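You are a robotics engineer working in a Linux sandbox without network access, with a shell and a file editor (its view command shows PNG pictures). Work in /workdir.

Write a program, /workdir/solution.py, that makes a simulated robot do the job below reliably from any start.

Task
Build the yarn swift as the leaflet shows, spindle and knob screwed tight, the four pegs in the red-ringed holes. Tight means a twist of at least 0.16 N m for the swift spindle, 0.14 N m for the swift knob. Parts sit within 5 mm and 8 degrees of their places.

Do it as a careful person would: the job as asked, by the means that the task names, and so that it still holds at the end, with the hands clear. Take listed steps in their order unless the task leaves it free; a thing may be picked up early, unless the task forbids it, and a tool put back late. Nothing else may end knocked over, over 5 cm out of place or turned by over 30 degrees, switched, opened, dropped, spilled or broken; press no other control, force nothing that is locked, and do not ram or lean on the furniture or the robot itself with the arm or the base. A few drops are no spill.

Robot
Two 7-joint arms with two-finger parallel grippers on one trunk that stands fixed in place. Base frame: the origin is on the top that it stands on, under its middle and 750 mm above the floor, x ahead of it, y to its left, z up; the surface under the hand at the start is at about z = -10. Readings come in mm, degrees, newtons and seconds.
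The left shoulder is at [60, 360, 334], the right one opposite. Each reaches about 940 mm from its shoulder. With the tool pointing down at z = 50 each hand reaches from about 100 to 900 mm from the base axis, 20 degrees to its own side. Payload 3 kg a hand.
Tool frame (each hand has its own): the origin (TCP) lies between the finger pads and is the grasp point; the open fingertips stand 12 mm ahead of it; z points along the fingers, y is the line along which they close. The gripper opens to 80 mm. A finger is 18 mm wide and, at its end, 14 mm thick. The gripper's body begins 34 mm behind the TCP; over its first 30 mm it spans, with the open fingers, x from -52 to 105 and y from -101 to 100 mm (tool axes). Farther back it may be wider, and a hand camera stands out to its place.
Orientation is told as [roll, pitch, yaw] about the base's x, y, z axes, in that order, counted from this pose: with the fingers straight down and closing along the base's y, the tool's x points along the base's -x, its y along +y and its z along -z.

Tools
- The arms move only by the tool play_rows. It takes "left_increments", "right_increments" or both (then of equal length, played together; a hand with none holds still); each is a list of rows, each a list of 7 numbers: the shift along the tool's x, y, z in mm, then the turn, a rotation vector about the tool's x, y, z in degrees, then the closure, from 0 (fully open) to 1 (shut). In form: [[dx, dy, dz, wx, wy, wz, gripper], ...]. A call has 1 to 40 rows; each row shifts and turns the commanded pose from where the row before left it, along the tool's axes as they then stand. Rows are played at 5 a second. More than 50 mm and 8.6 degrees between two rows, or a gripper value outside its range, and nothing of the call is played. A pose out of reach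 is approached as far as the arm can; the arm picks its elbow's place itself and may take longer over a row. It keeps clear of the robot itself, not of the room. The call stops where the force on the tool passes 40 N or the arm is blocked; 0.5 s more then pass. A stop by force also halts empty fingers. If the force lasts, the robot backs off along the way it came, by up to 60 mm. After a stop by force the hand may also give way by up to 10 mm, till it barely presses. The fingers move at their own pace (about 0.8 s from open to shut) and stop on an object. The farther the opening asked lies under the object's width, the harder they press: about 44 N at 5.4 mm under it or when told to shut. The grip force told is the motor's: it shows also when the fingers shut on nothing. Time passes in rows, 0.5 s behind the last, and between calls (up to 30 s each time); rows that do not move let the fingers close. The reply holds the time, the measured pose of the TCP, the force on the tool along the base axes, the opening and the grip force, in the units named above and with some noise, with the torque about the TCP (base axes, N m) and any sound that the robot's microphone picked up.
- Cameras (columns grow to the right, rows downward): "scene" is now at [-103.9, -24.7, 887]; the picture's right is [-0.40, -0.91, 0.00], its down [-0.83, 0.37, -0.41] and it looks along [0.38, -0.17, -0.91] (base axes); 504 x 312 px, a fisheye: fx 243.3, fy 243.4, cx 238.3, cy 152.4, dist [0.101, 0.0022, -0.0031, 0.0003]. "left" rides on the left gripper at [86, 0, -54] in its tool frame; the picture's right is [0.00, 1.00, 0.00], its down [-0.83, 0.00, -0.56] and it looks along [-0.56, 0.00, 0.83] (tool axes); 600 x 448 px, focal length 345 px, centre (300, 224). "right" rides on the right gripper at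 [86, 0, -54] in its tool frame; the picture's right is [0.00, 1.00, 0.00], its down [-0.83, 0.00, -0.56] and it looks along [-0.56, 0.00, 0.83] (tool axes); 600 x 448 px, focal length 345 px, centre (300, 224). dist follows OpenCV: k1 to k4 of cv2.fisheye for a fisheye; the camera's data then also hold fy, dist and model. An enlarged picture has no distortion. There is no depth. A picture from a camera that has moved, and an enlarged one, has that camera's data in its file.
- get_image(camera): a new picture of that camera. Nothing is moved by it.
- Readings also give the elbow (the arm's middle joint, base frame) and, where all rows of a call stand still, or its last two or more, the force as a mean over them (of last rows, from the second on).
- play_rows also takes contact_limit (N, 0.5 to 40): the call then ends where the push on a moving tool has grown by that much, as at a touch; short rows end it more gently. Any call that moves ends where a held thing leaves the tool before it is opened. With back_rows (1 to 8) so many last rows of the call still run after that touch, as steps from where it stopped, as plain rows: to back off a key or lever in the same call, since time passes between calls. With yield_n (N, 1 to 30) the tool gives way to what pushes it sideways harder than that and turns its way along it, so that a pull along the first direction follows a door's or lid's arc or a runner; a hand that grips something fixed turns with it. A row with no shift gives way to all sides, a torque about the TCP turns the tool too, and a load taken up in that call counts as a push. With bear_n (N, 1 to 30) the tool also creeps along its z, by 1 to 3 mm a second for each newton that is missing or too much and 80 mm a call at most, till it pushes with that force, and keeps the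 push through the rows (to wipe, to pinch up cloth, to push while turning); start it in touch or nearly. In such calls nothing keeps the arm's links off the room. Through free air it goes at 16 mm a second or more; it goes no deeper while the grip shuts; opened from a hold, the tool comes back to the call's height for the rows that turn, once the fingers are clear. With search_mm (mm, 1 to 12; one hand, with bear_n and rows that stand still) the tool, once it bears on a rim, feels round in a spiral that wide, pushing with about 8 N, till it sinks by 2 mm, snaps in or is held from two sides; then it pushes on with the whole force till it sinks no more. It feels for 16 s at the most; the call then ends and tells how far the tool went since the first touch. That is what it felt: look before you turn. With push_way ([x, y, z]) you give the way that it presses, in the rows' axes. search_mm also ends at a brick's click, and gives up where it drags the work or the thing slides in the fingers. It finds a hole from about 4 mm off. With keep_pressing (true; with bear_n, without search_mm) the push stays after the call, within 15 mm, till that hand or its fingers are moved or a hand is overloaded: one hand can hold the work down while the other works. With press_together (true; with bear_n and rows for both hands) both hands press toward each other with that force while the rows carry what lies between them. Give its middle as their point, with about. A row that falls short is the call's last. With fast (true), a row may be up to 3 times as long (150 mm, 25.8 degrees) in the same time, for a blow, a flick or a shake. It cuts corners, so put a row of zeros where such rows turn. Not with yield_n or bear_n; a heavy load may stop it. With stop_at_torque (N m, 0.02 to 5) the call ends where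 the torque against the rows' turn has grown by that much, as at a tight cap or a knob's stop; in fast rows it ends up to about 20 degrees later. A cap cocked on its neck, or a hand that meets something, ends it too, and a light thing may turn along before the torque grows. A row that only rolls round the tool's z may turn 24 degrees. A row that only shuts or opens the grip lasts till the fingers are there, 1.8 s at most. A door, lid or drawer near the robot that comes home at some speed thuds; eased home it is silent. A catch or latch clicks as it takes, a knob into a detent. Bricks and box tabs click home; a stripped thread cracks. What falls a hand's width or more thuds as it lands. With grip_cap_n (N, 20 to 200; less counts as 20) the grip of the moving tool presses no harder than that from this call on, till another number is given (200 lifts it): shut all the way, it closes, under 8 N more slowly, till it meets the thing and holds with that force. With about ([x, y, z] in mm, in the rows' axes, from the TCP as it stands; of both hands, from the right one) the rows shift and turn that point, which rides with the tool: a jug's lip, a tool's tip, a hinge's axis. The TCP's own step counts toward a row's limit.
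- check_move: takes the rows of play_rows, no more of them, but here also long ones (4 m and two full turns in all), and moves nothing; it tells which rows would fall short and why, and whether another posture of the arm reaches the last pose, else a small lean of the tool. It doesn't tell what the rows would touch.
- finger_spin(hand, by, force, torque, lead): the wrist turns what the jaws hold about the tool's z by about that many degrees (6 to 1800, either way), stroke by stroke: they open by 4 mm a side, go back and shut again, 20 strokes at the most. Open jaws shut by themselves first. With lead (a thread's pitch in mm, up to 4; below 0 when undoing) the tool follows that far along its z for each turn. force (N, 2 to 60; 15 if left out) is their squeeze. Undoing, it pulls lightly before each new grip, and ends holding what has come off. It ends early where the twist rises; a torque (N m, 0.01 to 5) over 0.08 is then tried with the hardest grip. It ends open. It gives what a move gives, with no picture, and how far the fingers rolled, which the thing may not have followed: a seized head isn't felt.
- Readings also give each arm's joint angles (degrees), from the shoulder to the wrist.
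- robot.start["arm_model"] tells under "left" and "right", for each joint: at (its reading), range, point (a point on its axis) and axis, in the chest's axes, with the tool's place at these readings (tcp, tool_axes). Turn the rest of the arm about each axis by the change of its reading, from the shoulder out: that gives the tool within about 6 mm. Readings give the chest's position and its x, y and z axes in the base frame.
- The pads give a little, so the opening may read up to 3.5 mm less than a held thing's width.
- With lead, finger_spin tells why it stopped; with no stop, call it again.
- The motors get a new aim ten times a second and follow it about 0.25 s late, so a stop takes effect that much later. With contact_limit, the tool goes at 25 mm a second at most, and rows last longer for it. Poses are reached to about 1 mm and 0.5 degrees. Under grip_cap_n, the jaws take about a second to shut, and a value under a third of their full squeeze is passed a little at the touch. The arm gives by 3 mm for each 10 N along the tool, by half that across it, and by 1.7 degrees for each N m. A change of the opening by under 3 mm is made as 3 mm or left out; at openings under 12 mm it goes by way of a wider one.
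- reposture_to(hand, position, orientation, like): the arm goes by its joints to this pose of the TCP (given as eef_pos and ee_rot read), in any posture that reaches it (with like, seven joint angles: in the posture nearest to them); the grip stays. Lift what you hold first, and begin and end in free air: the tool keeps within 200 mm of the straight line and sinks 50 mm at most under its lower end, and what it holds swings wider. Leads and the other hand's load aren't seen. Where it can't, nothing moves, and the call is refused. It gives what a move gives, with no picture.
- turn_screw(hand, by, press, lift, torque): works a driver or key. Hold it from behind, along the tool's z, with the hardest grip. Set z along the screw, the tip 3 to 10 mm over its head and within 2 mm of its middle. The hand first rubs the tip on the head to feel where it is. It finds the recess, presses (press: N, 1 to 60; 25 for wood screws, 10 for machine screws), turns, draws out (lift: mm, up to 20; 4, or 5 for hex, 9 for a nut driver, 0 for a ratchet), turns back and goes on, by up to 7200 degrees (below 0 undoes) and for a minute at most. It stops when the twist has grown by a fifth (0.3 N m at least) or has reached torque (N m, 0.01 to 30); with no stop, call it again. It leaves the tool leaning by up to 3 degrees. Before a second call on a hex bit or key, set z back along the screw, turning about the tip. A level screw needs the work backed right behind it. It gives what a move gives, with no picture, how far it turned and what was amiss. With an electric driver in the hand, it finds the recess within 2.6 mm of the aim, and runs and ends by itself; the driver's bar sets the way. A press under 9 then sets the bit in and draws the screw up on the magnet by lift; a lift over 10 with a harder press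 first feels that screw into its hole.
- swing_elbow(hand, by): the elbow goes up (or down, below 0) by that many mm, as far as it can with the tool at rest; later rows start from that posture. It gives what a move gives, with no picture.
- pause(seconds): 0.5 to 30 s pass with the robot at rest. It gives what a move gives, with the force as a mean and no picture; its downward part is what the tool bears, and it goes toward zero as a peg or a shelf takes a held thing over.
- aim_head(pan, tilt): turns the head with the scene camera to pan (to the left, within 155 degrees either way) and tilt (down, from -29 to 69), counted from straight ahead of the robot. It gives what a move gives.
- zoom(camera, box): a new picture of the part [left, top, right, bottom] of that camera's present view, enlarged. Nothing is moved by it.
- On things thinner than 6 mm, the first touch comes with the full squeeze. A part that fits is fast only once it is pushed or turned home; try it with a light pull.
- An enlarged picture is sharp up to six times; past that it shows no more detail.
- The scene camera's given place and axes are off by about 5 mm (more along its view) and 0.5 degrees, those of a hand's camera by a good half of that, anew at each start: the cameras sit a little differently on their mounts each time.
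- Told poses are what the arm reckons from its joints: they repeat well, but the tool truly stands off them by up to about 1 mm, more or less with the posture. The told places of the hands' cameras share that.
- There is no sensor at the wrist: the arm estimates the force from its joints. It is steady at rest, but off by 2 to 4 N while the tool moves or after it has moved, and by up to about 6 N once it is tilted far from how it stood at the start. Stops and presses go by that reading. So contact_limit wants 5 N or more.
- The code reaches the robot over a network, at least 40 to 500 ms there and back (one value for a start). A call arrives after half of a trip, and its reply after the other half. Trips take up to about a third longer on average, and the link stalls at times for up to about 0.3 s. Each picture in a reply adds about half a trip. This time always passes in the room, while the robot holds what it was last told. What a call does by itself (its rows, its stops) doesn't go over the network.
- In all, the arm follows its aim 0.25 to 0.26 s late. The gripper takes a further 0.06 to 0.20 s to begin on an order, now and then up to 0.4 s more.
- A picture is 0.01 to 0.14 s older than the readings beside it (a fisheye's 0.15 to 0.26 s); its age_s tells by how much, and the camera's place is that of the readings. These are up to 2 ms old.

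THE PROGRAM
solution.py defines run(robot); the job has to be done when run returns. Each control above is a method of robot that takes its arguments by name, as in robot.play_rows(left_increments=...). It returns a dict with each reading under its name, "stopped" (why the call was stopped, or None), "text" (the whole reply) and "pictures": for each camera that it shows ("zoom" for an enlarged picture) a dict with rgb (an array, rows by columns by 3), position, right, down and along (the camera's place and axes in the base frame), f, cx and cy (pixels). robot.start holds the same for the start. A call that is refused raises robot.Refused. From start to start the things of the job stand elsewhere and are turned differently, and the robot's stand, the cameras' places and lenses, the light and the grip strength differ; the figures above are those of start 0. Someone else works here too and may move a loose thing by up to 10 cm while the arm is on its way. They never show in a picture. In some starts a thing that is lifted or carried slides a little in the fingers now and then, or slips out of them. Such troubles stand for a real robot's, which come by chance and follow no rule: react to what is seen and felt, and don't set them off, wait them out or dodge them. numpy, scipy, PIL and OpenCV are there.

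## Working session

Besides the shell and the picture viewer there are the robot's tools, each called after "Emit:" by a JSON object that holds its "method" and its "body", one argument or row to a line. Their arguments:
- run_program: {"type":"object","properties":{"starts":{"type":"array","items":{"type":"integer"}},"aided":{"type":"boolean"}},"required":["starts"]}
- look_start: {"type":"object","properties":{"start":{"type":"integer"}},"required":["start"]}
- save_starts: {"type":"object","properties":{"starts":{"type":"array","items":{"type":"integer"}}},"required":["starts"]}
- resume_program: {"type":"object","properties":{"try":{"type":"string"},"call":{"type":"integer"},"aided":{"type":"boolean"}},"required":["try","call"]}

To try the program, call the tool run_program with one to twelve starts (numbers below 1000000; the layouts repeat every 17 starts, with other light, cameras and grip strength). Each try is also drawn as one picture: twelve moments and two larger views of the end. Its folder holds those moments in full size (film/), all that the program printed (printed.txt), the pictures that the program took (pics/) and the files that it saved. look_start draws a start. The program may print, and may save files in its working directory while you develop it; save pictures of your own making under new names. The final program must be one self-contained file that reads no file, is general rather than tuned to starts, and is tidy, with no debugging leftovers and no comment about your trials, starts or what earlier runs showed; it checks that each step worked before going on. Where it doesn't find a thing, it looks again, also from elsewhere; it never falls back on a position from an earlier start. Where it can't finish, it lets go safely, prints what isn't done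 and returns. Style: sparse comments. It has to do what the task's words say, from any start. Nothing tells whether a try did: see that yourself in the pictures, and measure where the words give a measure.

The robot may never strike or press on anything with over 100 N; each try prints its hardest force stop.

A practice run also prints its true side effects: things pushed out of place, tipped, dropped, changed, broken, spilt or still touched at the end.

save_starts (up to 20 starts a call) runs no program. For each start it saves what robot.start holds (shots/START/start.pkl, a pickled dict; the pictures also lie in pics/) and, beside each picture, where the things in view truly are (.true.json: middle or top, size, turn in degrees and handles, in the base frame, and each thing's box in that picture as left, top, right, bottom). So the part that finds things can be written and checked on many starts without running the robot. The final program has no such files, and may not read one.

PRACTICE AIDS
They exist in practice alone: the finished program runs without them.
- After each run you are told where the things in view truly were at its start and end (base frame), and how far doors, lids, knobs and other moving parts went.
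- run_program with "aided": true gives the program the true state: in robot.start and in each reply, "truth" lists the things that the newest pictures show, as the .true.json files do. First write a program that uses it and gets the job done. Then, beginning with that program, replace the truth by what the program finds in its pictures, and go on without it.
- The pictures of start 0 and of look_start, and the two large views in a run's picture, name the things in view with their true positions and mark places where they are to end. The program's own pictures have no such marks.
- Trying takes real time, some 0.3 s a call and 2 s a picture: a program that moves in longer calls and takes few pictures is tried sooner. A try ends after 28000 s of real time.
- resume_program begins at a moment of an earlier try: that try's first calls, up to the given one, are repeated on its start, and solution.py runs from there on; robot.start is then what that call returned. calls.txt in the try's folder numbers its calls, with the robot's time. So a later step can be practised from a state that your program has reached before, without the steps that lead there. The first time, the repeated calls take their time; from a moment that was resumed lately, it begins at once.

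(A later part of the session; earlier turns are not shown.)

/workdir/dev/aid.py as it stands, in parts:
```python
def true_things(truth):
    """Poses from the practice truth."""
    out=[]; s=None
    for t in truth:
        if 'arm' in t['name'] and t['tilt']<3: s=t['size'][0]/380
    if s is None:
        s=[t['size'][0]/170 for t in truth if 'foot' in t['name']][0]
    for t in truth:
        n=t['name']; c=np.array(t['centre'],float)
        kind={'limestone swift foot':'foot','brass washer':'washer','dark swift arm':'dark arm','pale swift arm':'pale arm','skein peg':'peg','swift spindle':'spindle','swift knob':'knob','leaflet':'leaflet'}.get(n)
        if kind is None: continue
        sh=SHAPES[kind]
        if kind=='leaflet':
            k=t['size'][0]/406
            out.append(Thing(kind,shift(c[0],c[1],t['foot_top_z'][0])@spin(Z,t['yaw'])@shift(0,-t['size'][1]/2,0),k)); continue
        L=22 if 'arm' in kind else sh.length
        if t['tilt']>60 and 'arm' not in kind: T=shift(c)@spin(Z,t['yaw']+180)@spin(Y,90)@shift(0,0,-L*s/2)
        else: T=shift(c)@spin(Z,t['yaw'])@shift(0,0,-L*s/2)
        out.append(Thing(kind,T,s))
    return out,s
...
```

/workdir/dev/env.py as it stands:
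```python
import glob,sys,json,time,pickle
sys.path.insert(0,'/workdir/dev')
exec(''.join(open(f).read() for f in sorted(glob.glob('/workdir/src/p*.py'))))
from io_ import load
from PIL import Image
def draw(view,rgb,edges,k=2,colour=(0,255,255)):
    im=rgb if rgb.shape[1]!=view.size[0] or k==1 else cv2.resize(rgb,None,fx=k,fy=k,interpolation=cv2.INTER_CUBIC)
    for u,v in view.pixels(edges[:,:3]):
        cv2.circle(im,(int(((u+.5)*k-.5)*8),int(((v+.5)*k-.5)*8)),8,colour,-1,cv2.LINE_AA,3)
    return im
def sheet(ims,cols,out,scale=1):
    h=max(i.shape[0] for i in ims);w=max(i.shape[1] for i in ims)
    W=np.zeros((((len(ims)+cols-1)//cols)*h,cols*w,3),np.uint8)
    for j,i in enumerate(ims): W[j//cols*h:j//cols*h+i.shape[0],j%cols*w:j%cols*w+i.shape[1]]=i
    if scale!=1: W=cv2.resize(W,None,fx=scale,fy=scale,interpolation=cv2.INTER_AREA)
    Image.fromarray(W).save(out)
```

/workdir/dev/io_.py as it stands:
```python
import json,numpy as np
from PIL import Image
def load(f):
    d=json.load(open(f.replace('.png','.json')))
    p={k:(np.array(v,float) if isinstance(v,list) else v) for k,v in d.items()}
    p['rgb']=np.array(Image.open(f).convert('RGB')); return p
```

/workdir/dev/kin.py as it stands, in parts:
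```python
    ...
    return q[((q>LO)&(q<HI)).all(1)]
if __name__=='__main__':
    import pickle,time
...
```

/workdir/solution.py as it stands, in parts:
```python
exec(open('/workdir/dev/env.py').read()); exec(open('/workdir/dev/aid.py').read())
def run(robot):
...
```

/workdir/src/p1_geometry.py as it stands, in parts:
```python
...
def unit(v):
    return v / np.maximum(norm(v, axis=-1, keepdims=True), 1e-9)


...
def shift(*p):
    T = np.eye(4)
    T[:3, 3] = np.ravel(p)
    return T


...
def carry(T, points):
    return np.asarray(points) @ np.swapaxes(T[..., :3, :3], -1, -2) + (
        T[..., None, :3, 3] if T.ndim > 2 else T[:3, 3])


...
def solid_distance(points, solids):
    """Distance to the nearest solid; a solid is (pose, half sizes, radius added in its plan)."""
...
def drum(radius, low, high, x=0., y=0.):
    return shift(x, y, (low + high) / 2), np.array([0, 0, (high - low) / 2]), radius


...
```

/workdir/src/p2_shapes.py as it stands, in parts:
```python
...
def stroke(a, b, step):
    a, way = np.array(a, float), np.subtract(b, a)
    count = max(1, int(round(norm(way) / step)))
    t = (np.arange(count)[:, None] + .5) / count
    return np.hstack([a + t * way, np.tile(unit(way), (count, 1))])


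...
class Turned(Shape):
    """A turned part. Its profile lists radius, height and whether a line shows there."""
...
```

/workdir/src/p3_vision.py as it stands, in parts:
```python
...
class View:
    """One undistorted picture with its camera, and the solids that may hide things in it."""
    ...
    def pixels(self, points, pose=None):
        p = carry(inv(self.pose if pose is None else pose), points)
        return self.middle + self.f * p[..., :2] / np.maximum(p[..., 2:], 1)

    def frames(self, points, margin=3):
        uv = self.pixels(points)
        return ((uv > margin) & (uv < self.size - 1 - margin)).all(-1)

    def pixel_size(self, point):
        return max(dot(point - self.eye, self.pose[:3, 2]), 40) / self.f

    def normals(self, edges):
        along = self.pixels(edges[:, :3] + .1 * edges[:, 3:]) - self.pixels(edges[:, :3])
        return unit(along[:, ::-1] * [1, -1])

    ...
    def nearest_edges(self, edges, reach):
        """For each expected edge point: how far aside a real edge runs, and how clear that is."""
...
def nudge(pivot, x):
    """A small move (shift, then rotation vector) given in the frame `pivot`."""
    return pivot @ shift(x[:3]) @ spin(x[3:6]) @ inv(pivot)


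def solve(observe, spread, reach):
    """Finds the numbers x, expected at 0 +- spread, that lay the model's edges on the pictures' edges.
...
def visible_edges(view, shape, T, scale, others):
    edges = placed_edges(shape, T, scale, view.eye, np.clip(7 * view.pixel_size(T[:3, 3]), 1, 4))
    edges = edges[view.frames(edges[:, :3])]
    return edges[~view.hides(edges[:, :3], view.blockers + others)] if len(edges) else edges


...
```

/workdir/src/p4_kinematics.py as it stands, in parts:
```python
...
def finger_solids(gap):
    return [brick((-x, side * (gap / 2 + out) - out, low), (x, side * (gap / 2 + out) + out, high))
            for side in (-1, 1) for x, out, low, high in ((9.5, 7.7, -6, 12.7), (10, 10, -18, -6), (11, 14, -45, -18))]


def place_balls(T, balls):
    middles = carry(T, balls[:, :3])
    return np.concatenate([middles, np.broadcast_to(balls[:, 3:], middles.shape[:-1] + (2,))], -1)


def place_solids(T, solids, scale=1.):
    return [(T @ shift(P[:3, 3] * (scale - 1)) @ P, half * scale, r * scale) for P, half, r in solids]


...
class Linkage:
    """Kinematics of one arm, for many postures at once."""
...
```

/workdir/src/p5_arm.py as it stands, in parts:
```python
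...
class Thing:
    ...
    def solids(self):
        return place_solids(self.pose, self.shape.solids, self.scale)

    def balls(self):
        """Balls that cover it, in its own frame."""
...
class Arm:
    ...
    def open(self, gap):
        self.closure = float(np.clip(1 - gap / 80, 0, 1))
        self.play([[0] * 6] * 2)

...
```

View /tmp/m1.png

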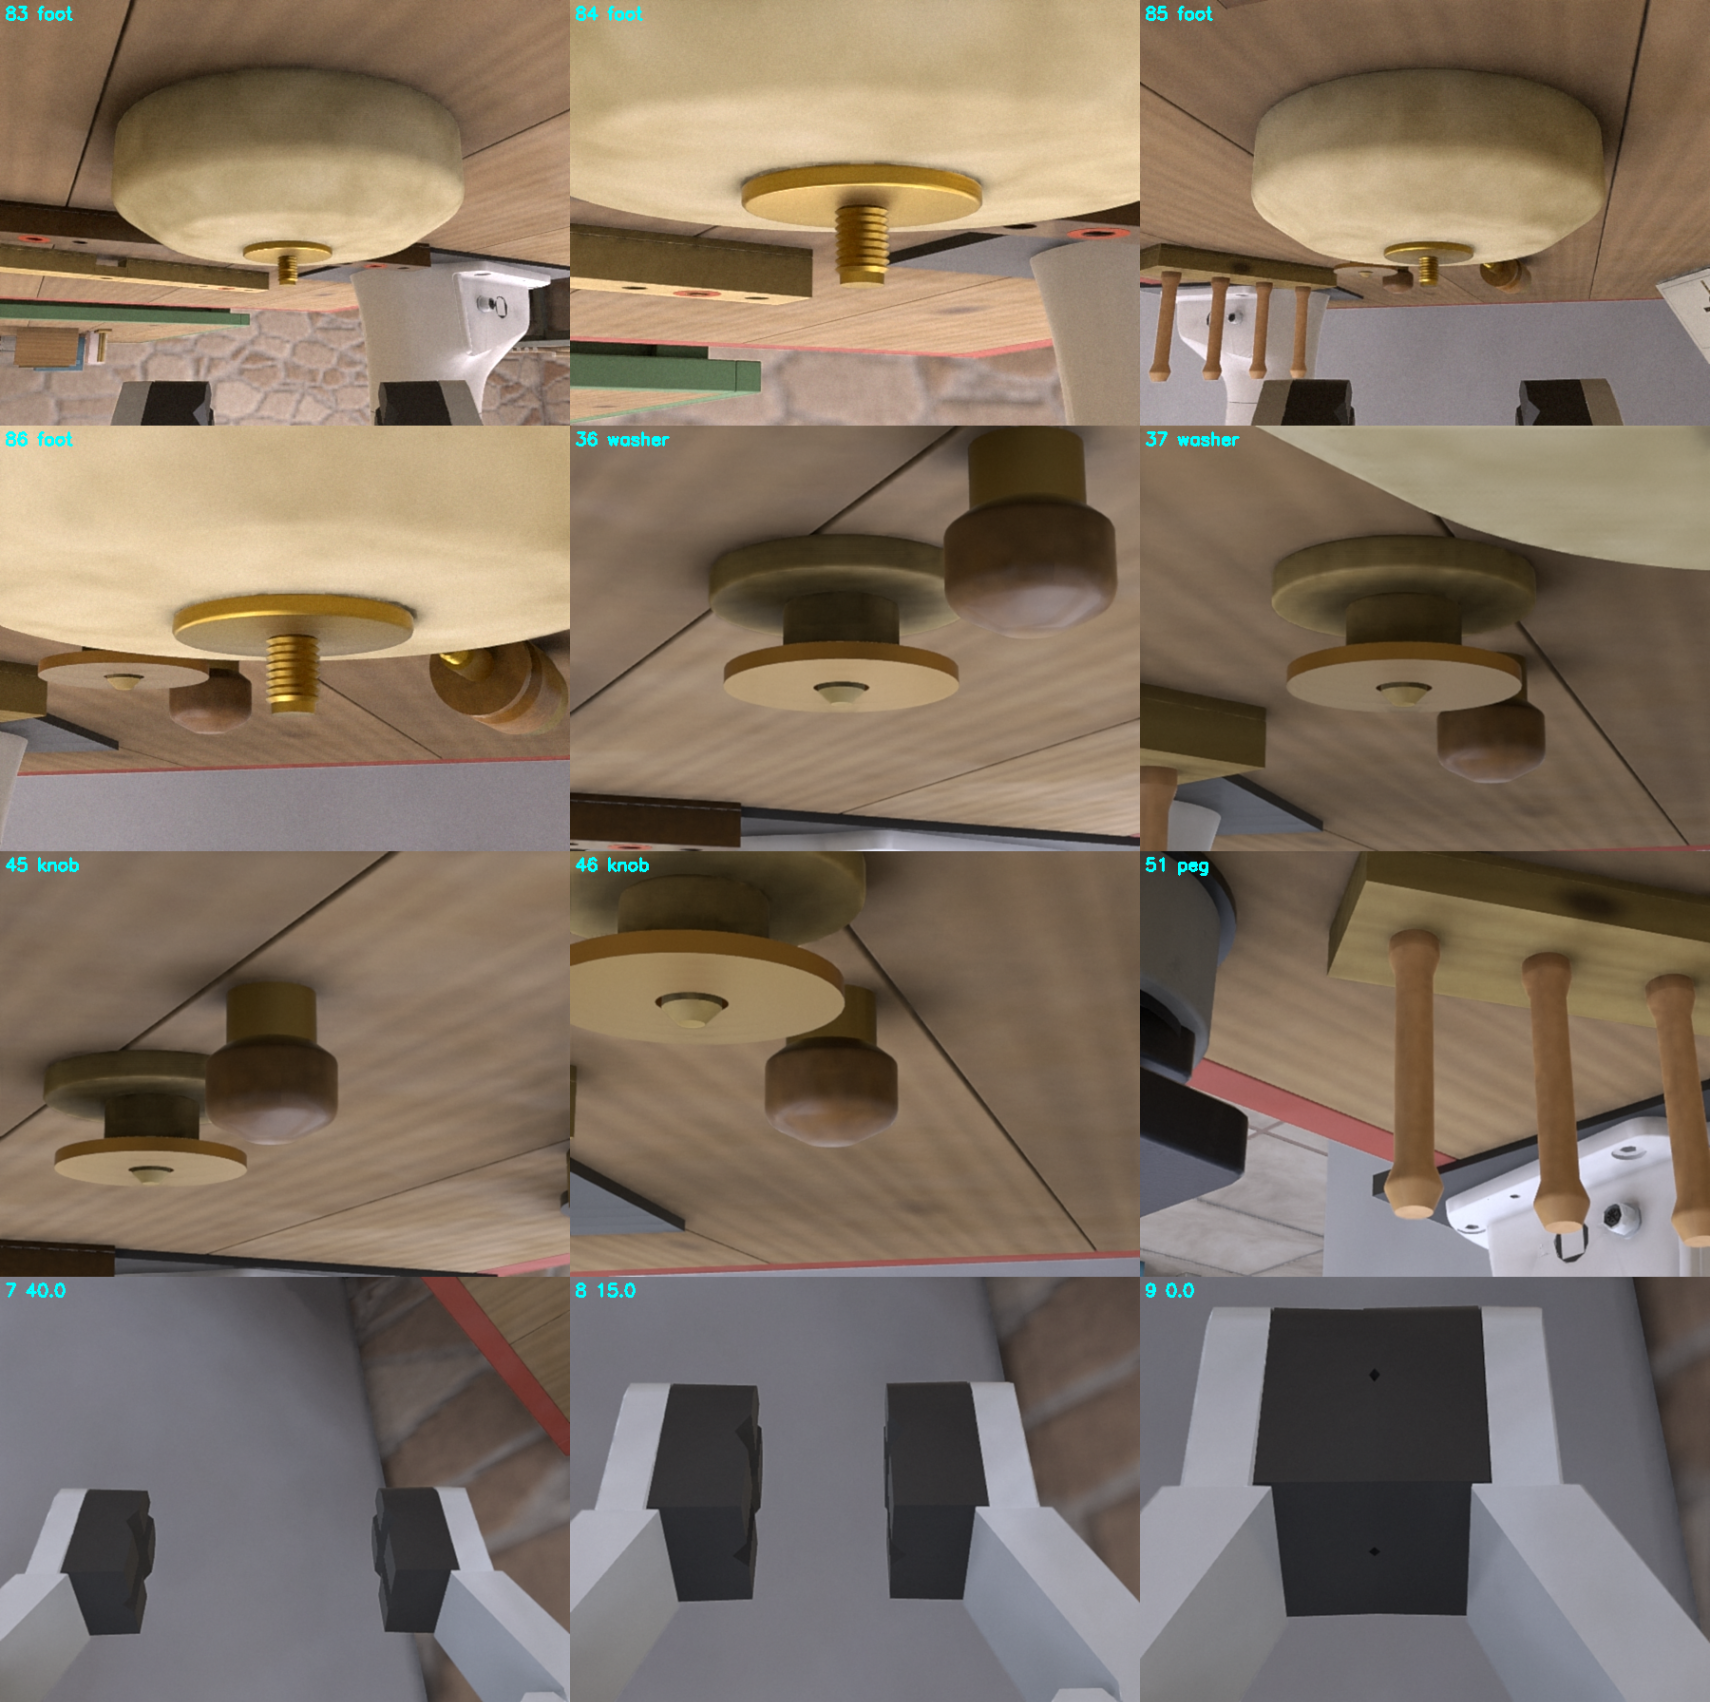

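```bash
cd /workdir; cat > dev/bundle.py <<'E'
exec(open('/workdir/dev/env.py').read()); exec(open('/workdir/dev/aid.py').read())
PROF={
'foot':[(81,0,0),(85,4,0),(85,31,0),(81,37,0),(55,50,0),(22,50,1),(22,54,1),(5,54,0),(5,67,0),(4,67,0),(4,70,1)],
'washer':[(31,0,0),(32,1.5,0),(32,6.5,0),(30.5,8,0),(14.5,8,0),(14.5,24,0),(28,24,1),(28,28,1),(5.5,28,0),(5.5,29,0),(2.5,32,0)],
'knob':[(11,0,1),(11,16,0),(16,19,0),(16,30,0),(12,33.5,0),(5,36,0)],
'peg':[(3.5,0,0),(5,2.5,0),(5,16,0),(8.5,16,1),(8.5,20,0),(6.5,28,0),(6.5,100,0),(9.25,108,0),(6.2,116,1)],
'spindle':[(16,0,1),(16,16,1),(18,25,0),(18,60,0),(13,68,0),(18,78,0),(18,86,1),(6,86,0),(6,113.5,1),(4,113.5,0),(4,125,1)]}
PAD=[9.,12.,9.,-5.5,7.5,-9.]
def pad_edges(p,gap,step=.6):
    x,tip,out,rear,out2,far=p; g=gap/2; E=[]
    for s in (-1,1):
        for a,b,n in (((x,s*(g+2),tip),(x,s*(g+8),tip),8),((x,s*(g+out),-4),(x,s*(g+out),10),14),((7,s*(g+out2),rear),(-7,s*(g+out2),rear),14),((far,s*(g+1.5),rear),(far,s*(g+6),rear),8),((x,s*(g+2),rear),(x,s*(g+6),rear),5)):
            E.append(stroke(a,b,norm(np.subtract(a,b))/n))
    return np.vstack(E)
names={};x0=[];sg=[]
def add(n,v,s):
    v=np.atleast_1d(np.array(v,float)); names[n]=np.arange(len(x0),len(x0)+len(v)); x0.extend(v); sg.extend(np.broadcast_to(s,v.shape))
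for k,p in PROF.items():
    P=np.array(p,float); S=np.full((len(P),2),1.5 if k in('foot','knob') else .6); S[0,1]=1e-3
    if k=='foot': S[2:5]=4
    add(k,P[:,:2].ravel(),S.ravel())
add('pad',PAD,.7)
obs=[]
for run in ('018_start12','018_start3'):
    d=pickle.load(open(f'runs/{run}/data.pkl','rb')); things,s=true_things(d['truth'])
    z0=np.mean([t['foot_top_z'][0] for t in d['truth'] if 'arm' in t['name']])
    add((run,'z'),z0,.5); add((run,'s'),s,.001)
    for h in SIDES: add((run,h),np.zeros(6),[3]*3+[.4]*3)
    for i,e in enumerate(d['data']):
        if e['cam']=='scene' or (run.endswith('12') and e['tag']=='spindle'): continue
        k=e['tag']; th=None
        if k!='fingers':
            th=[t for t in things if t.kind==k][0]
            if (run,k) not in names: add((run,k),np.zeros(3),[.5,.5,.6 if k in('spindle','dark arm','pale arm') else 1e-3])
            key=(run,'v',tuple(e['tool'][:3,3].round()))
            if key not in names: add(key,np.zeros(6),[.4]*3+[.05]*3)
        obs.append(dict(run=run,e=e,k=k,th=th,key=None if th is None else key,view=View(e['pic']),mount=d['mount'][e['cam']],things=things))
x0=np.array(x0);sg=np.array(sg);x=x0.copy()
def cam(o,x):
    T=o['e']['tool']; C=T@nudge(shift(o['mount'][:3,3]),x[names[o['run'],o['e']['cam']]])@inv(T)
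    if o['key']: C=nudge(shift(T[:3,3]),x[names[o['key']]])@C
    return C@o.setdefault('told',o['view'].pose.copy())
def objpose(o,x):
    dx,dy,da=x[names[o['run'],o['k']]]; s=x[names[o['run'],'s']][0]; z=x[names[o['run'],'z']][0]; T=o['th'].pose.copy()
    T[2,3]=z+{'peg':5*s,'spindle':18*s}.get(o['k'],0); p=T[:3,3].copy() if o['k']!='spindle' else carry(T,[0,0,62])
    return nudge(shift(p),np.array([dx,dy,0,0,0,da]))@T,s
def shape(k,x):
    if k not in PROF: return SHAPES[k]
    P=x[names[k]].reshape(-1,2); P=np.column_stack([P[:,0],np.maximum.accumulate(P[:,1]),[p[2] for p in PROF[k]]])
    return Turned([tuple(p) for p in P],[],rings=[(6.5,28)] if k=='washer' else [])
def model(o,x):
    v=o['view']; v.pose=cam(o,x); v.eye=v.pose[:3,3]; k=o['k']; T=o['e']['tool']
    if k=='fingers':
        E=pad_edges(x[names['pad']],o['e']['gap']); E=np.hstack([carry(T,E[:,:3]),E[:,3:]@T[:3,:3].T]); ok=v.frames(E[:,:3])
        return E[ok],(lambda y:v.pixels(carry(T,pad_edges(y[names['pad']],o['e']['gap'])[ok,:3]),cam(o,y))),np.r_[names['pad'],names[o['run'],o['e']['cam']]]
    P,s=objpose(o,x); sh=shape(k,x)
    oth=[q for t in o['things'] if t is not o['th'] for q in t.solids()]+place_solids(T,finger_solids(o['e']['gap']))+FIXTURES
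    if k=='peg': oth+=place_solids(P,[drum(38,-5,16)],s)
    E=visible_edges(v,sh,P,s,oth); loc=carry(inv(P),E[:,:3])/s
    idx=np.r_[names[o['run'],'z'],names[o['run'],'s'],names[o['run'],k],names[o['run'],o['e']['cam']],names[o['key']]]
    if k in PROF and len(E):
        Q=x[names[k]].reshape(-1,2); rh=np.stack([np.hypot(loc[:,0],loc[:,1]),loc[:,2]],1); a,b=Q[:-1],Q[1:]
        t=np.clip(dot(rh[:,None]-a,b-a)/np.maximum(dot(b-a,b-a),1e-9),0,1); dist=norm(a+t[...,None]*(b-a)-rh[:,None],axis=-1); i=dist.argmin(1); t=t[np.arange(len(i)),i][:,None]
        u=unit(loc*[1,1,0]); idx=np.r_[idx,names[k]]
        def local(y):
            D=(y-x)[names[k]].reshape(-1,2); dd=D[i]*(1-t)+D[i+1]*t
            return loc+u*dd[:,:1]+Z*dd[:,1:]
    else: local=lambda y:loc
    def proj(y):
        P,s=objpose(o,y); return v.pixels(carry(P,local(y)*s),cam(o,y))
    return E,proj,idx
if __name__=='__main__':
  for it,win in enumerate([4,4,3,3,2,2,1.5,1.2,1,.8,.6,.6]):
    rows=[]
    for o in obs:
        if it<3 and o['k'] in('foot','washer','knob'): continue
        E,proj,idx=model(o,x)
        if len(E)<6: continue
        v=o['view']; px=max(2.5,win*(1.6 if o['k']=='foot' and it<8 else 1)/v.pixel_size(E[:,:3].mean(0))); a,c=v.nearest_edges(E,px); n=v.normals(E); here=proj(x)
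        J=np.stack([dot(proj(x+1e-4*np.eye(len(x))[i])-here,n)/1e-4 for i in idx],1); rows.append((a,c*min(1,80/len(E)),px/3.5,J,idx,o))
    step=np.zeros(len(x))
    for k in range(4):
        H=np.diag(sg**-2.); g=-(x-x0)/sg**2
        for a,c,nz,J,idx,o in rows:
            m=a/2 if k==0 else a-J@step[idx]; w=c/(nz**2+m**2); H[np.ix_(idx,idx)]+=(J.T*w)@J; g[idx]+=(J.T*w)@a
        step=np.linalg.solve(H,g)
    x+=step
    print(it,round(np.median(np.concatenate([abs(r[0]) for r in rows])),2),end='; ')
  print()
  for k in PROF: print(k,x[names[k]].reshape(-1,2).round(1).tolist())
  print('pad',x[names['pad']].round(2))
  for n in names:
    if isinstance(n,tuple) and n[1]!='v': print(n,x[names[n]].round(3 if n[1]=='s' else 2))
  V=np.array([x[names[n]] for n in names if isinstance(n,tuple) and n[1]=='v']); print('view err',V.std(0).round(2))
  pickle.dump(x,open('/tmp/bundle.pkl','wb'))
  ims=[]
  for k,n in (('fingers',2),('foot',4),('washer',2),('knob',2),('peg',1),('spindle',1)):
    for o in [o for o in obs if o['k']==k and o['run'].endswith('3')][-n-(k=='fingers'):][:n]: ims.append(draw(o['view'],o['e']['pic']['rgb'],model(o,x)[0],colour=(255,0,255)))
  sheet(ims,4,'/tmp/m1.png',.42)
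E
time python3 dev/bundle.py
```

```text
0 1.77; 1 0.48; 2 0.33; 3 1.1; 4 0.48; 5 0.34; 6 0.33; 7 0.3; 8 0.28; 9 0.26; 10 0.25; 11 0.24; 
foot [[80.5, 0.0], [84.9, 1.7], [84.7, 30.9], [81.8, 36.0], [60.6, 49.6], [21.8, 52.4], [21.7, 55.6], [4.9, 56.5], [4.9, 67.0], [4.3, 67.7], [3.9, 69.7]]
washer [[31.3, 0.0], [31.9, 0.8], [31.8, 7.5], [30.9, 8.1], [13.9, 8.4], [13.9, 24.0], [27.8, 21.6], [28.0, 28.0], [6.0, 28.0], [7.1, 27.4], [2.1, 32.2]]
knob [[10.9, -0.0], [11.0, 13.1], [15.8, 17.1], [15.9, 28.7], [14.3, 31.7], [6.1, 36.0]]
peg [[3.5, 0.0], [5.0, 2.5], [5.0, 16.0], [9.0, 15.9], [9.0, 21.0], [6.4, 29.0], [6.6, 99.7], [9.3, 108.1], [6.0, 115.9]]
spindle [[15.9, 0.0], [16.0, 16.1], [18.1, 24.7], [18.0, 59.9], [13.2, 68.2], [17.9, 78.0], [17.9, 85.1], [5.9, 85.6], [5.8, 113.2], [4.1, 113.4], [3.4, 124.8]]
pad [ 8.79  9.62  9.36 -5.46  8.17 -8.68]
('018_start12', 'z') [-8.2]
('018_start12', 's') [1.023]
('018_start12', 'left') [ 0.61  0.19 -1.55 -0.03 -0.05 -0.23]
('018_start12', 'right') [ 0.47 -1.29  1.89  0.07  0.12  0.09]
('018_start12', 'foot') [0.08 0.34 0.  ]
('018_start12', 'washer') [-0.94 -0.47  0.  ]
('018_start12', 'knob') [-0.93 -0.41 -0.  ]
('018_start12', 'peg') [-0.86 -0.16 -0.  ]
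('018_start12', 'dark arm') [-0.38  0.33  0.34]
('018_start12', 'pale arm') [-0.39  0.03 -0.22]
('018_start3', 'z') [-5.09]
('018_start3', 's') [0.931]
('018_start3', 'left') [-0.79 -2.39  3.48 -0.15  0.13 -0.08]
('018_start3', 'right') [ 2.42  4.18 -1.3  -0.25 -0.11  0.22]
('018_start3', 'foot') [ 0.02  0.31 -0.  ]
('018_start3', 'washer') [-0.21 -0.18 -0.  ]
('018_start3', 'knob') [-0.27 -0.05  0.  ]
('018_start3', 'peg') [ 0.58 -0.77  0.  ]
('018_start3', 'spindle') [-0.43 -0.67  0.62]
('018_start3', 'dark arm') [-0.76 -0.37  0.36]
('018_start3', 'pale arm') [-0.63 -0.23  0.5 ]
view err [0.26 0.24 0.25 0.03 0.03 0.01]
real	0m31.988s
user	0m29.526s
sys	0m2.656s
```

View /tmp/m1.png

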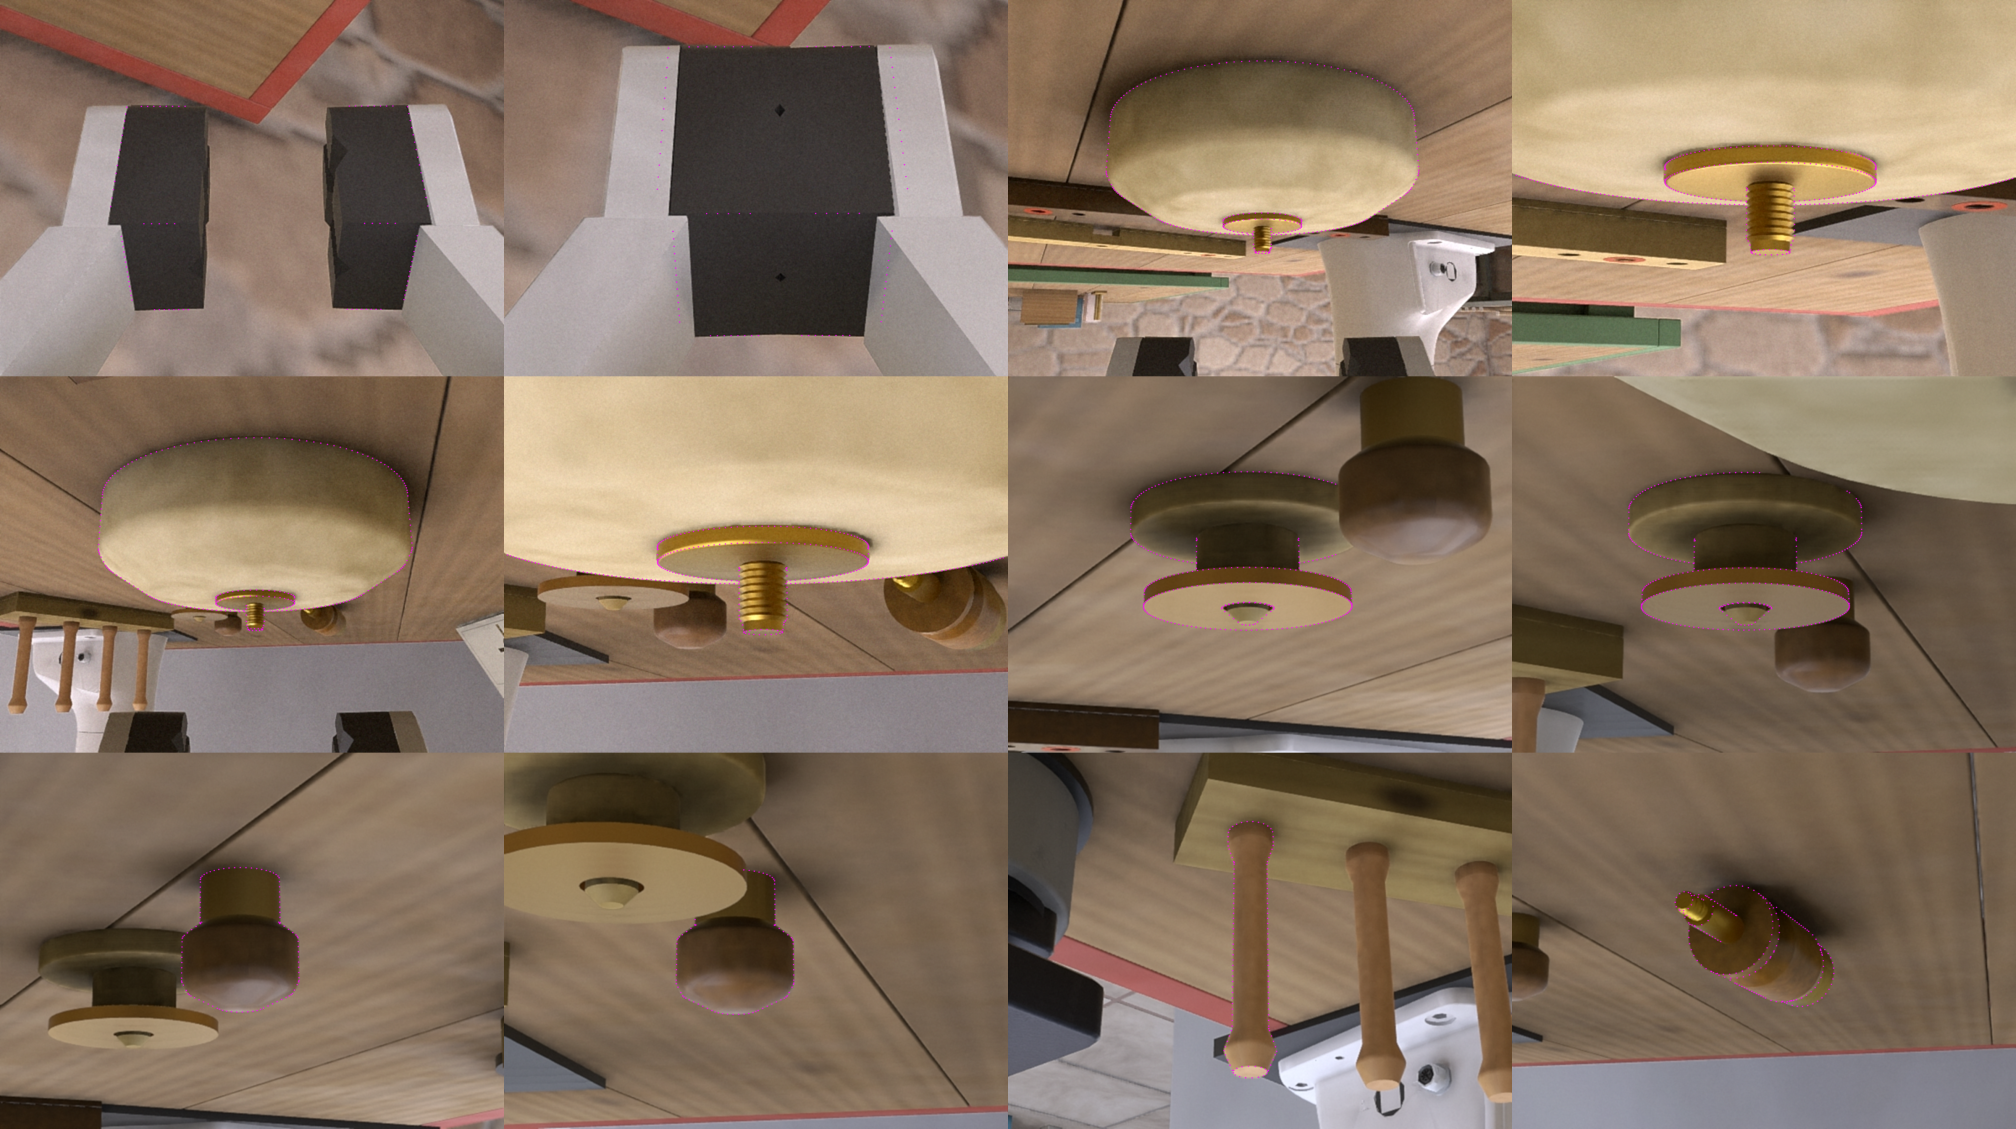

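```bash
cd /workdir; cat > /tmp/t4.py <<'E'
exec(open('/workdir/dev/env.py').read()); exec(open('/workdir/dev/aid.py').read())
d=pickle.load(open('runs/018_start12/data.pkl','rb'))
things,s=true_things(d['truth']); sp=[t for t in things if t.kind=='spindle'][0]
L=Linkage(-1)
for i,e in enumerate(d['data']):
    if e['cam']!='right' or e['tag'] in('fingers','spindle'): continue
    v=View(e['pic']); out=[]
    for T in (sp.pose,shift(84,30,0)@sp.pose):
        out.append(round(fit([v],sp.shape,T,s,[3,3,1,0,0,3],5)[1],2) if v.frames(carry(T,[0,0,50.])) else None)
    q=e['q']['right']; B,T=L.balls(q); B=np.vstack([B[0],place_balls(T[0],HAND_BALLS)])
    if e['tag']!='foot': print(i,e['tag'],out,q.round(),'low',(B[:,2]-B[:,3]).min().round(),'room',(solid_distance(B[:,:3],sp.solids())-B[:,3]).min().round())
E
python3 /tmp/t4.py
```

```text
27 washer [None, None] [ 36.   3.   2. 137.   8.  63.  13.] low 205.0 room 184.0
28 washer [None, None] [  41.  -24.    2.  162.  -35.   28. -108.] low 272.0 room 272.0
29 washer [None, None] [ 26. -21.   0. 158.   2.  42. -85.] low 254.0 room 230.0
30 washer [None, None] [-24. -34.  78. 142.  41.  54.  94.] low 254.0 room 278.0
31 washer [None, None] [  38.  -13.    8.  170.  146.    6. -148.] low 105.0 room 183.0
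32 washer [None, None] [  21.   25.   -0.  109.   15.   70. -157.] low 138.0 room 174.0
33 washer [None, None] [  35.   35.    2.   92.    2.   80. -174.] low 138.0 room 200.0
34 washer [None, None] [-18. -35.  98. 157.  18.  29.  92.] low 104.0 room 258.0
35 washer [None, None] [  -3.   15.    2.  138.   40.   59. -152.] low 68.0 room 129.0
36 washer [None, None] [  44.   39.   14.   99.  -23.   83. -190.] low 50.0 room 199.0
37 knob [None, None] [37. 41.  2. 78.  6. 84. 17.] low 207.0 room 248.0
38 knob [None, None] [  41.   13.    0.  122.  -21.   24. -141.] low 274.0 room 281.0
39 knob [None, None] [ 36.  12.  -2. 120.   1.  48. -58.] low 257.0 room 239.0
40 knob [None, None] [  16.   42.   35.   90.  -28.   58. -191.] low 199.0 room 287.0
41 knob [None, None] [ 10.  17.  29. 150.   9. -13. -23.] low 108.0 room 98.0
42 knob [None, None] [104.  40. -48. 115.   2.  37.  92.] low 107.0 room 235.0
43 knob [None, None] [  10.   39.    2.   97.   42.   65. -134.] low 70.0 room 153.0
44 knob [None, None] [ 99.  78. -63.  69.  26.  80. 108.] low 51.0 room 311.0
45 peg [None, None] [ 48. -26.   1. 147.  12.  80.  25.] low 274.0 room 341.0
46 peg [None, None] [ 67. -42.   0. 163. -28.  61. -79.] low 274.0 room 372.0
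47 peg [None, None] [ 38. -52.  -1. 170.   0.  61. -73.] low 274.0 room 305.0
48 peg [None, None] [  59.  -18.    0.  146.   -0.   53. -190.] low 274.0 room 317.0
49 peg [None, None] [  14.   -7.    4.  145.   23.   64. -147.] low 194.0 room 171.0
50 peg [None, None] [  47.   18.    6.  111.    0.   79. -176.] low 193.0 room 247.0
51 peg [0.17, None] [   2.   42.   94.  133.  -52.   89. -183.] low 194.0 room 421.0
52 peg [None, None] [   2.  -10.   -5.  160.   38.   61. -150.] low 123.0 room 169.0
53 peg [None, None] [  66.   33.    3.   97.   -9.   91. -188.] low 123.0 room 307.0
```

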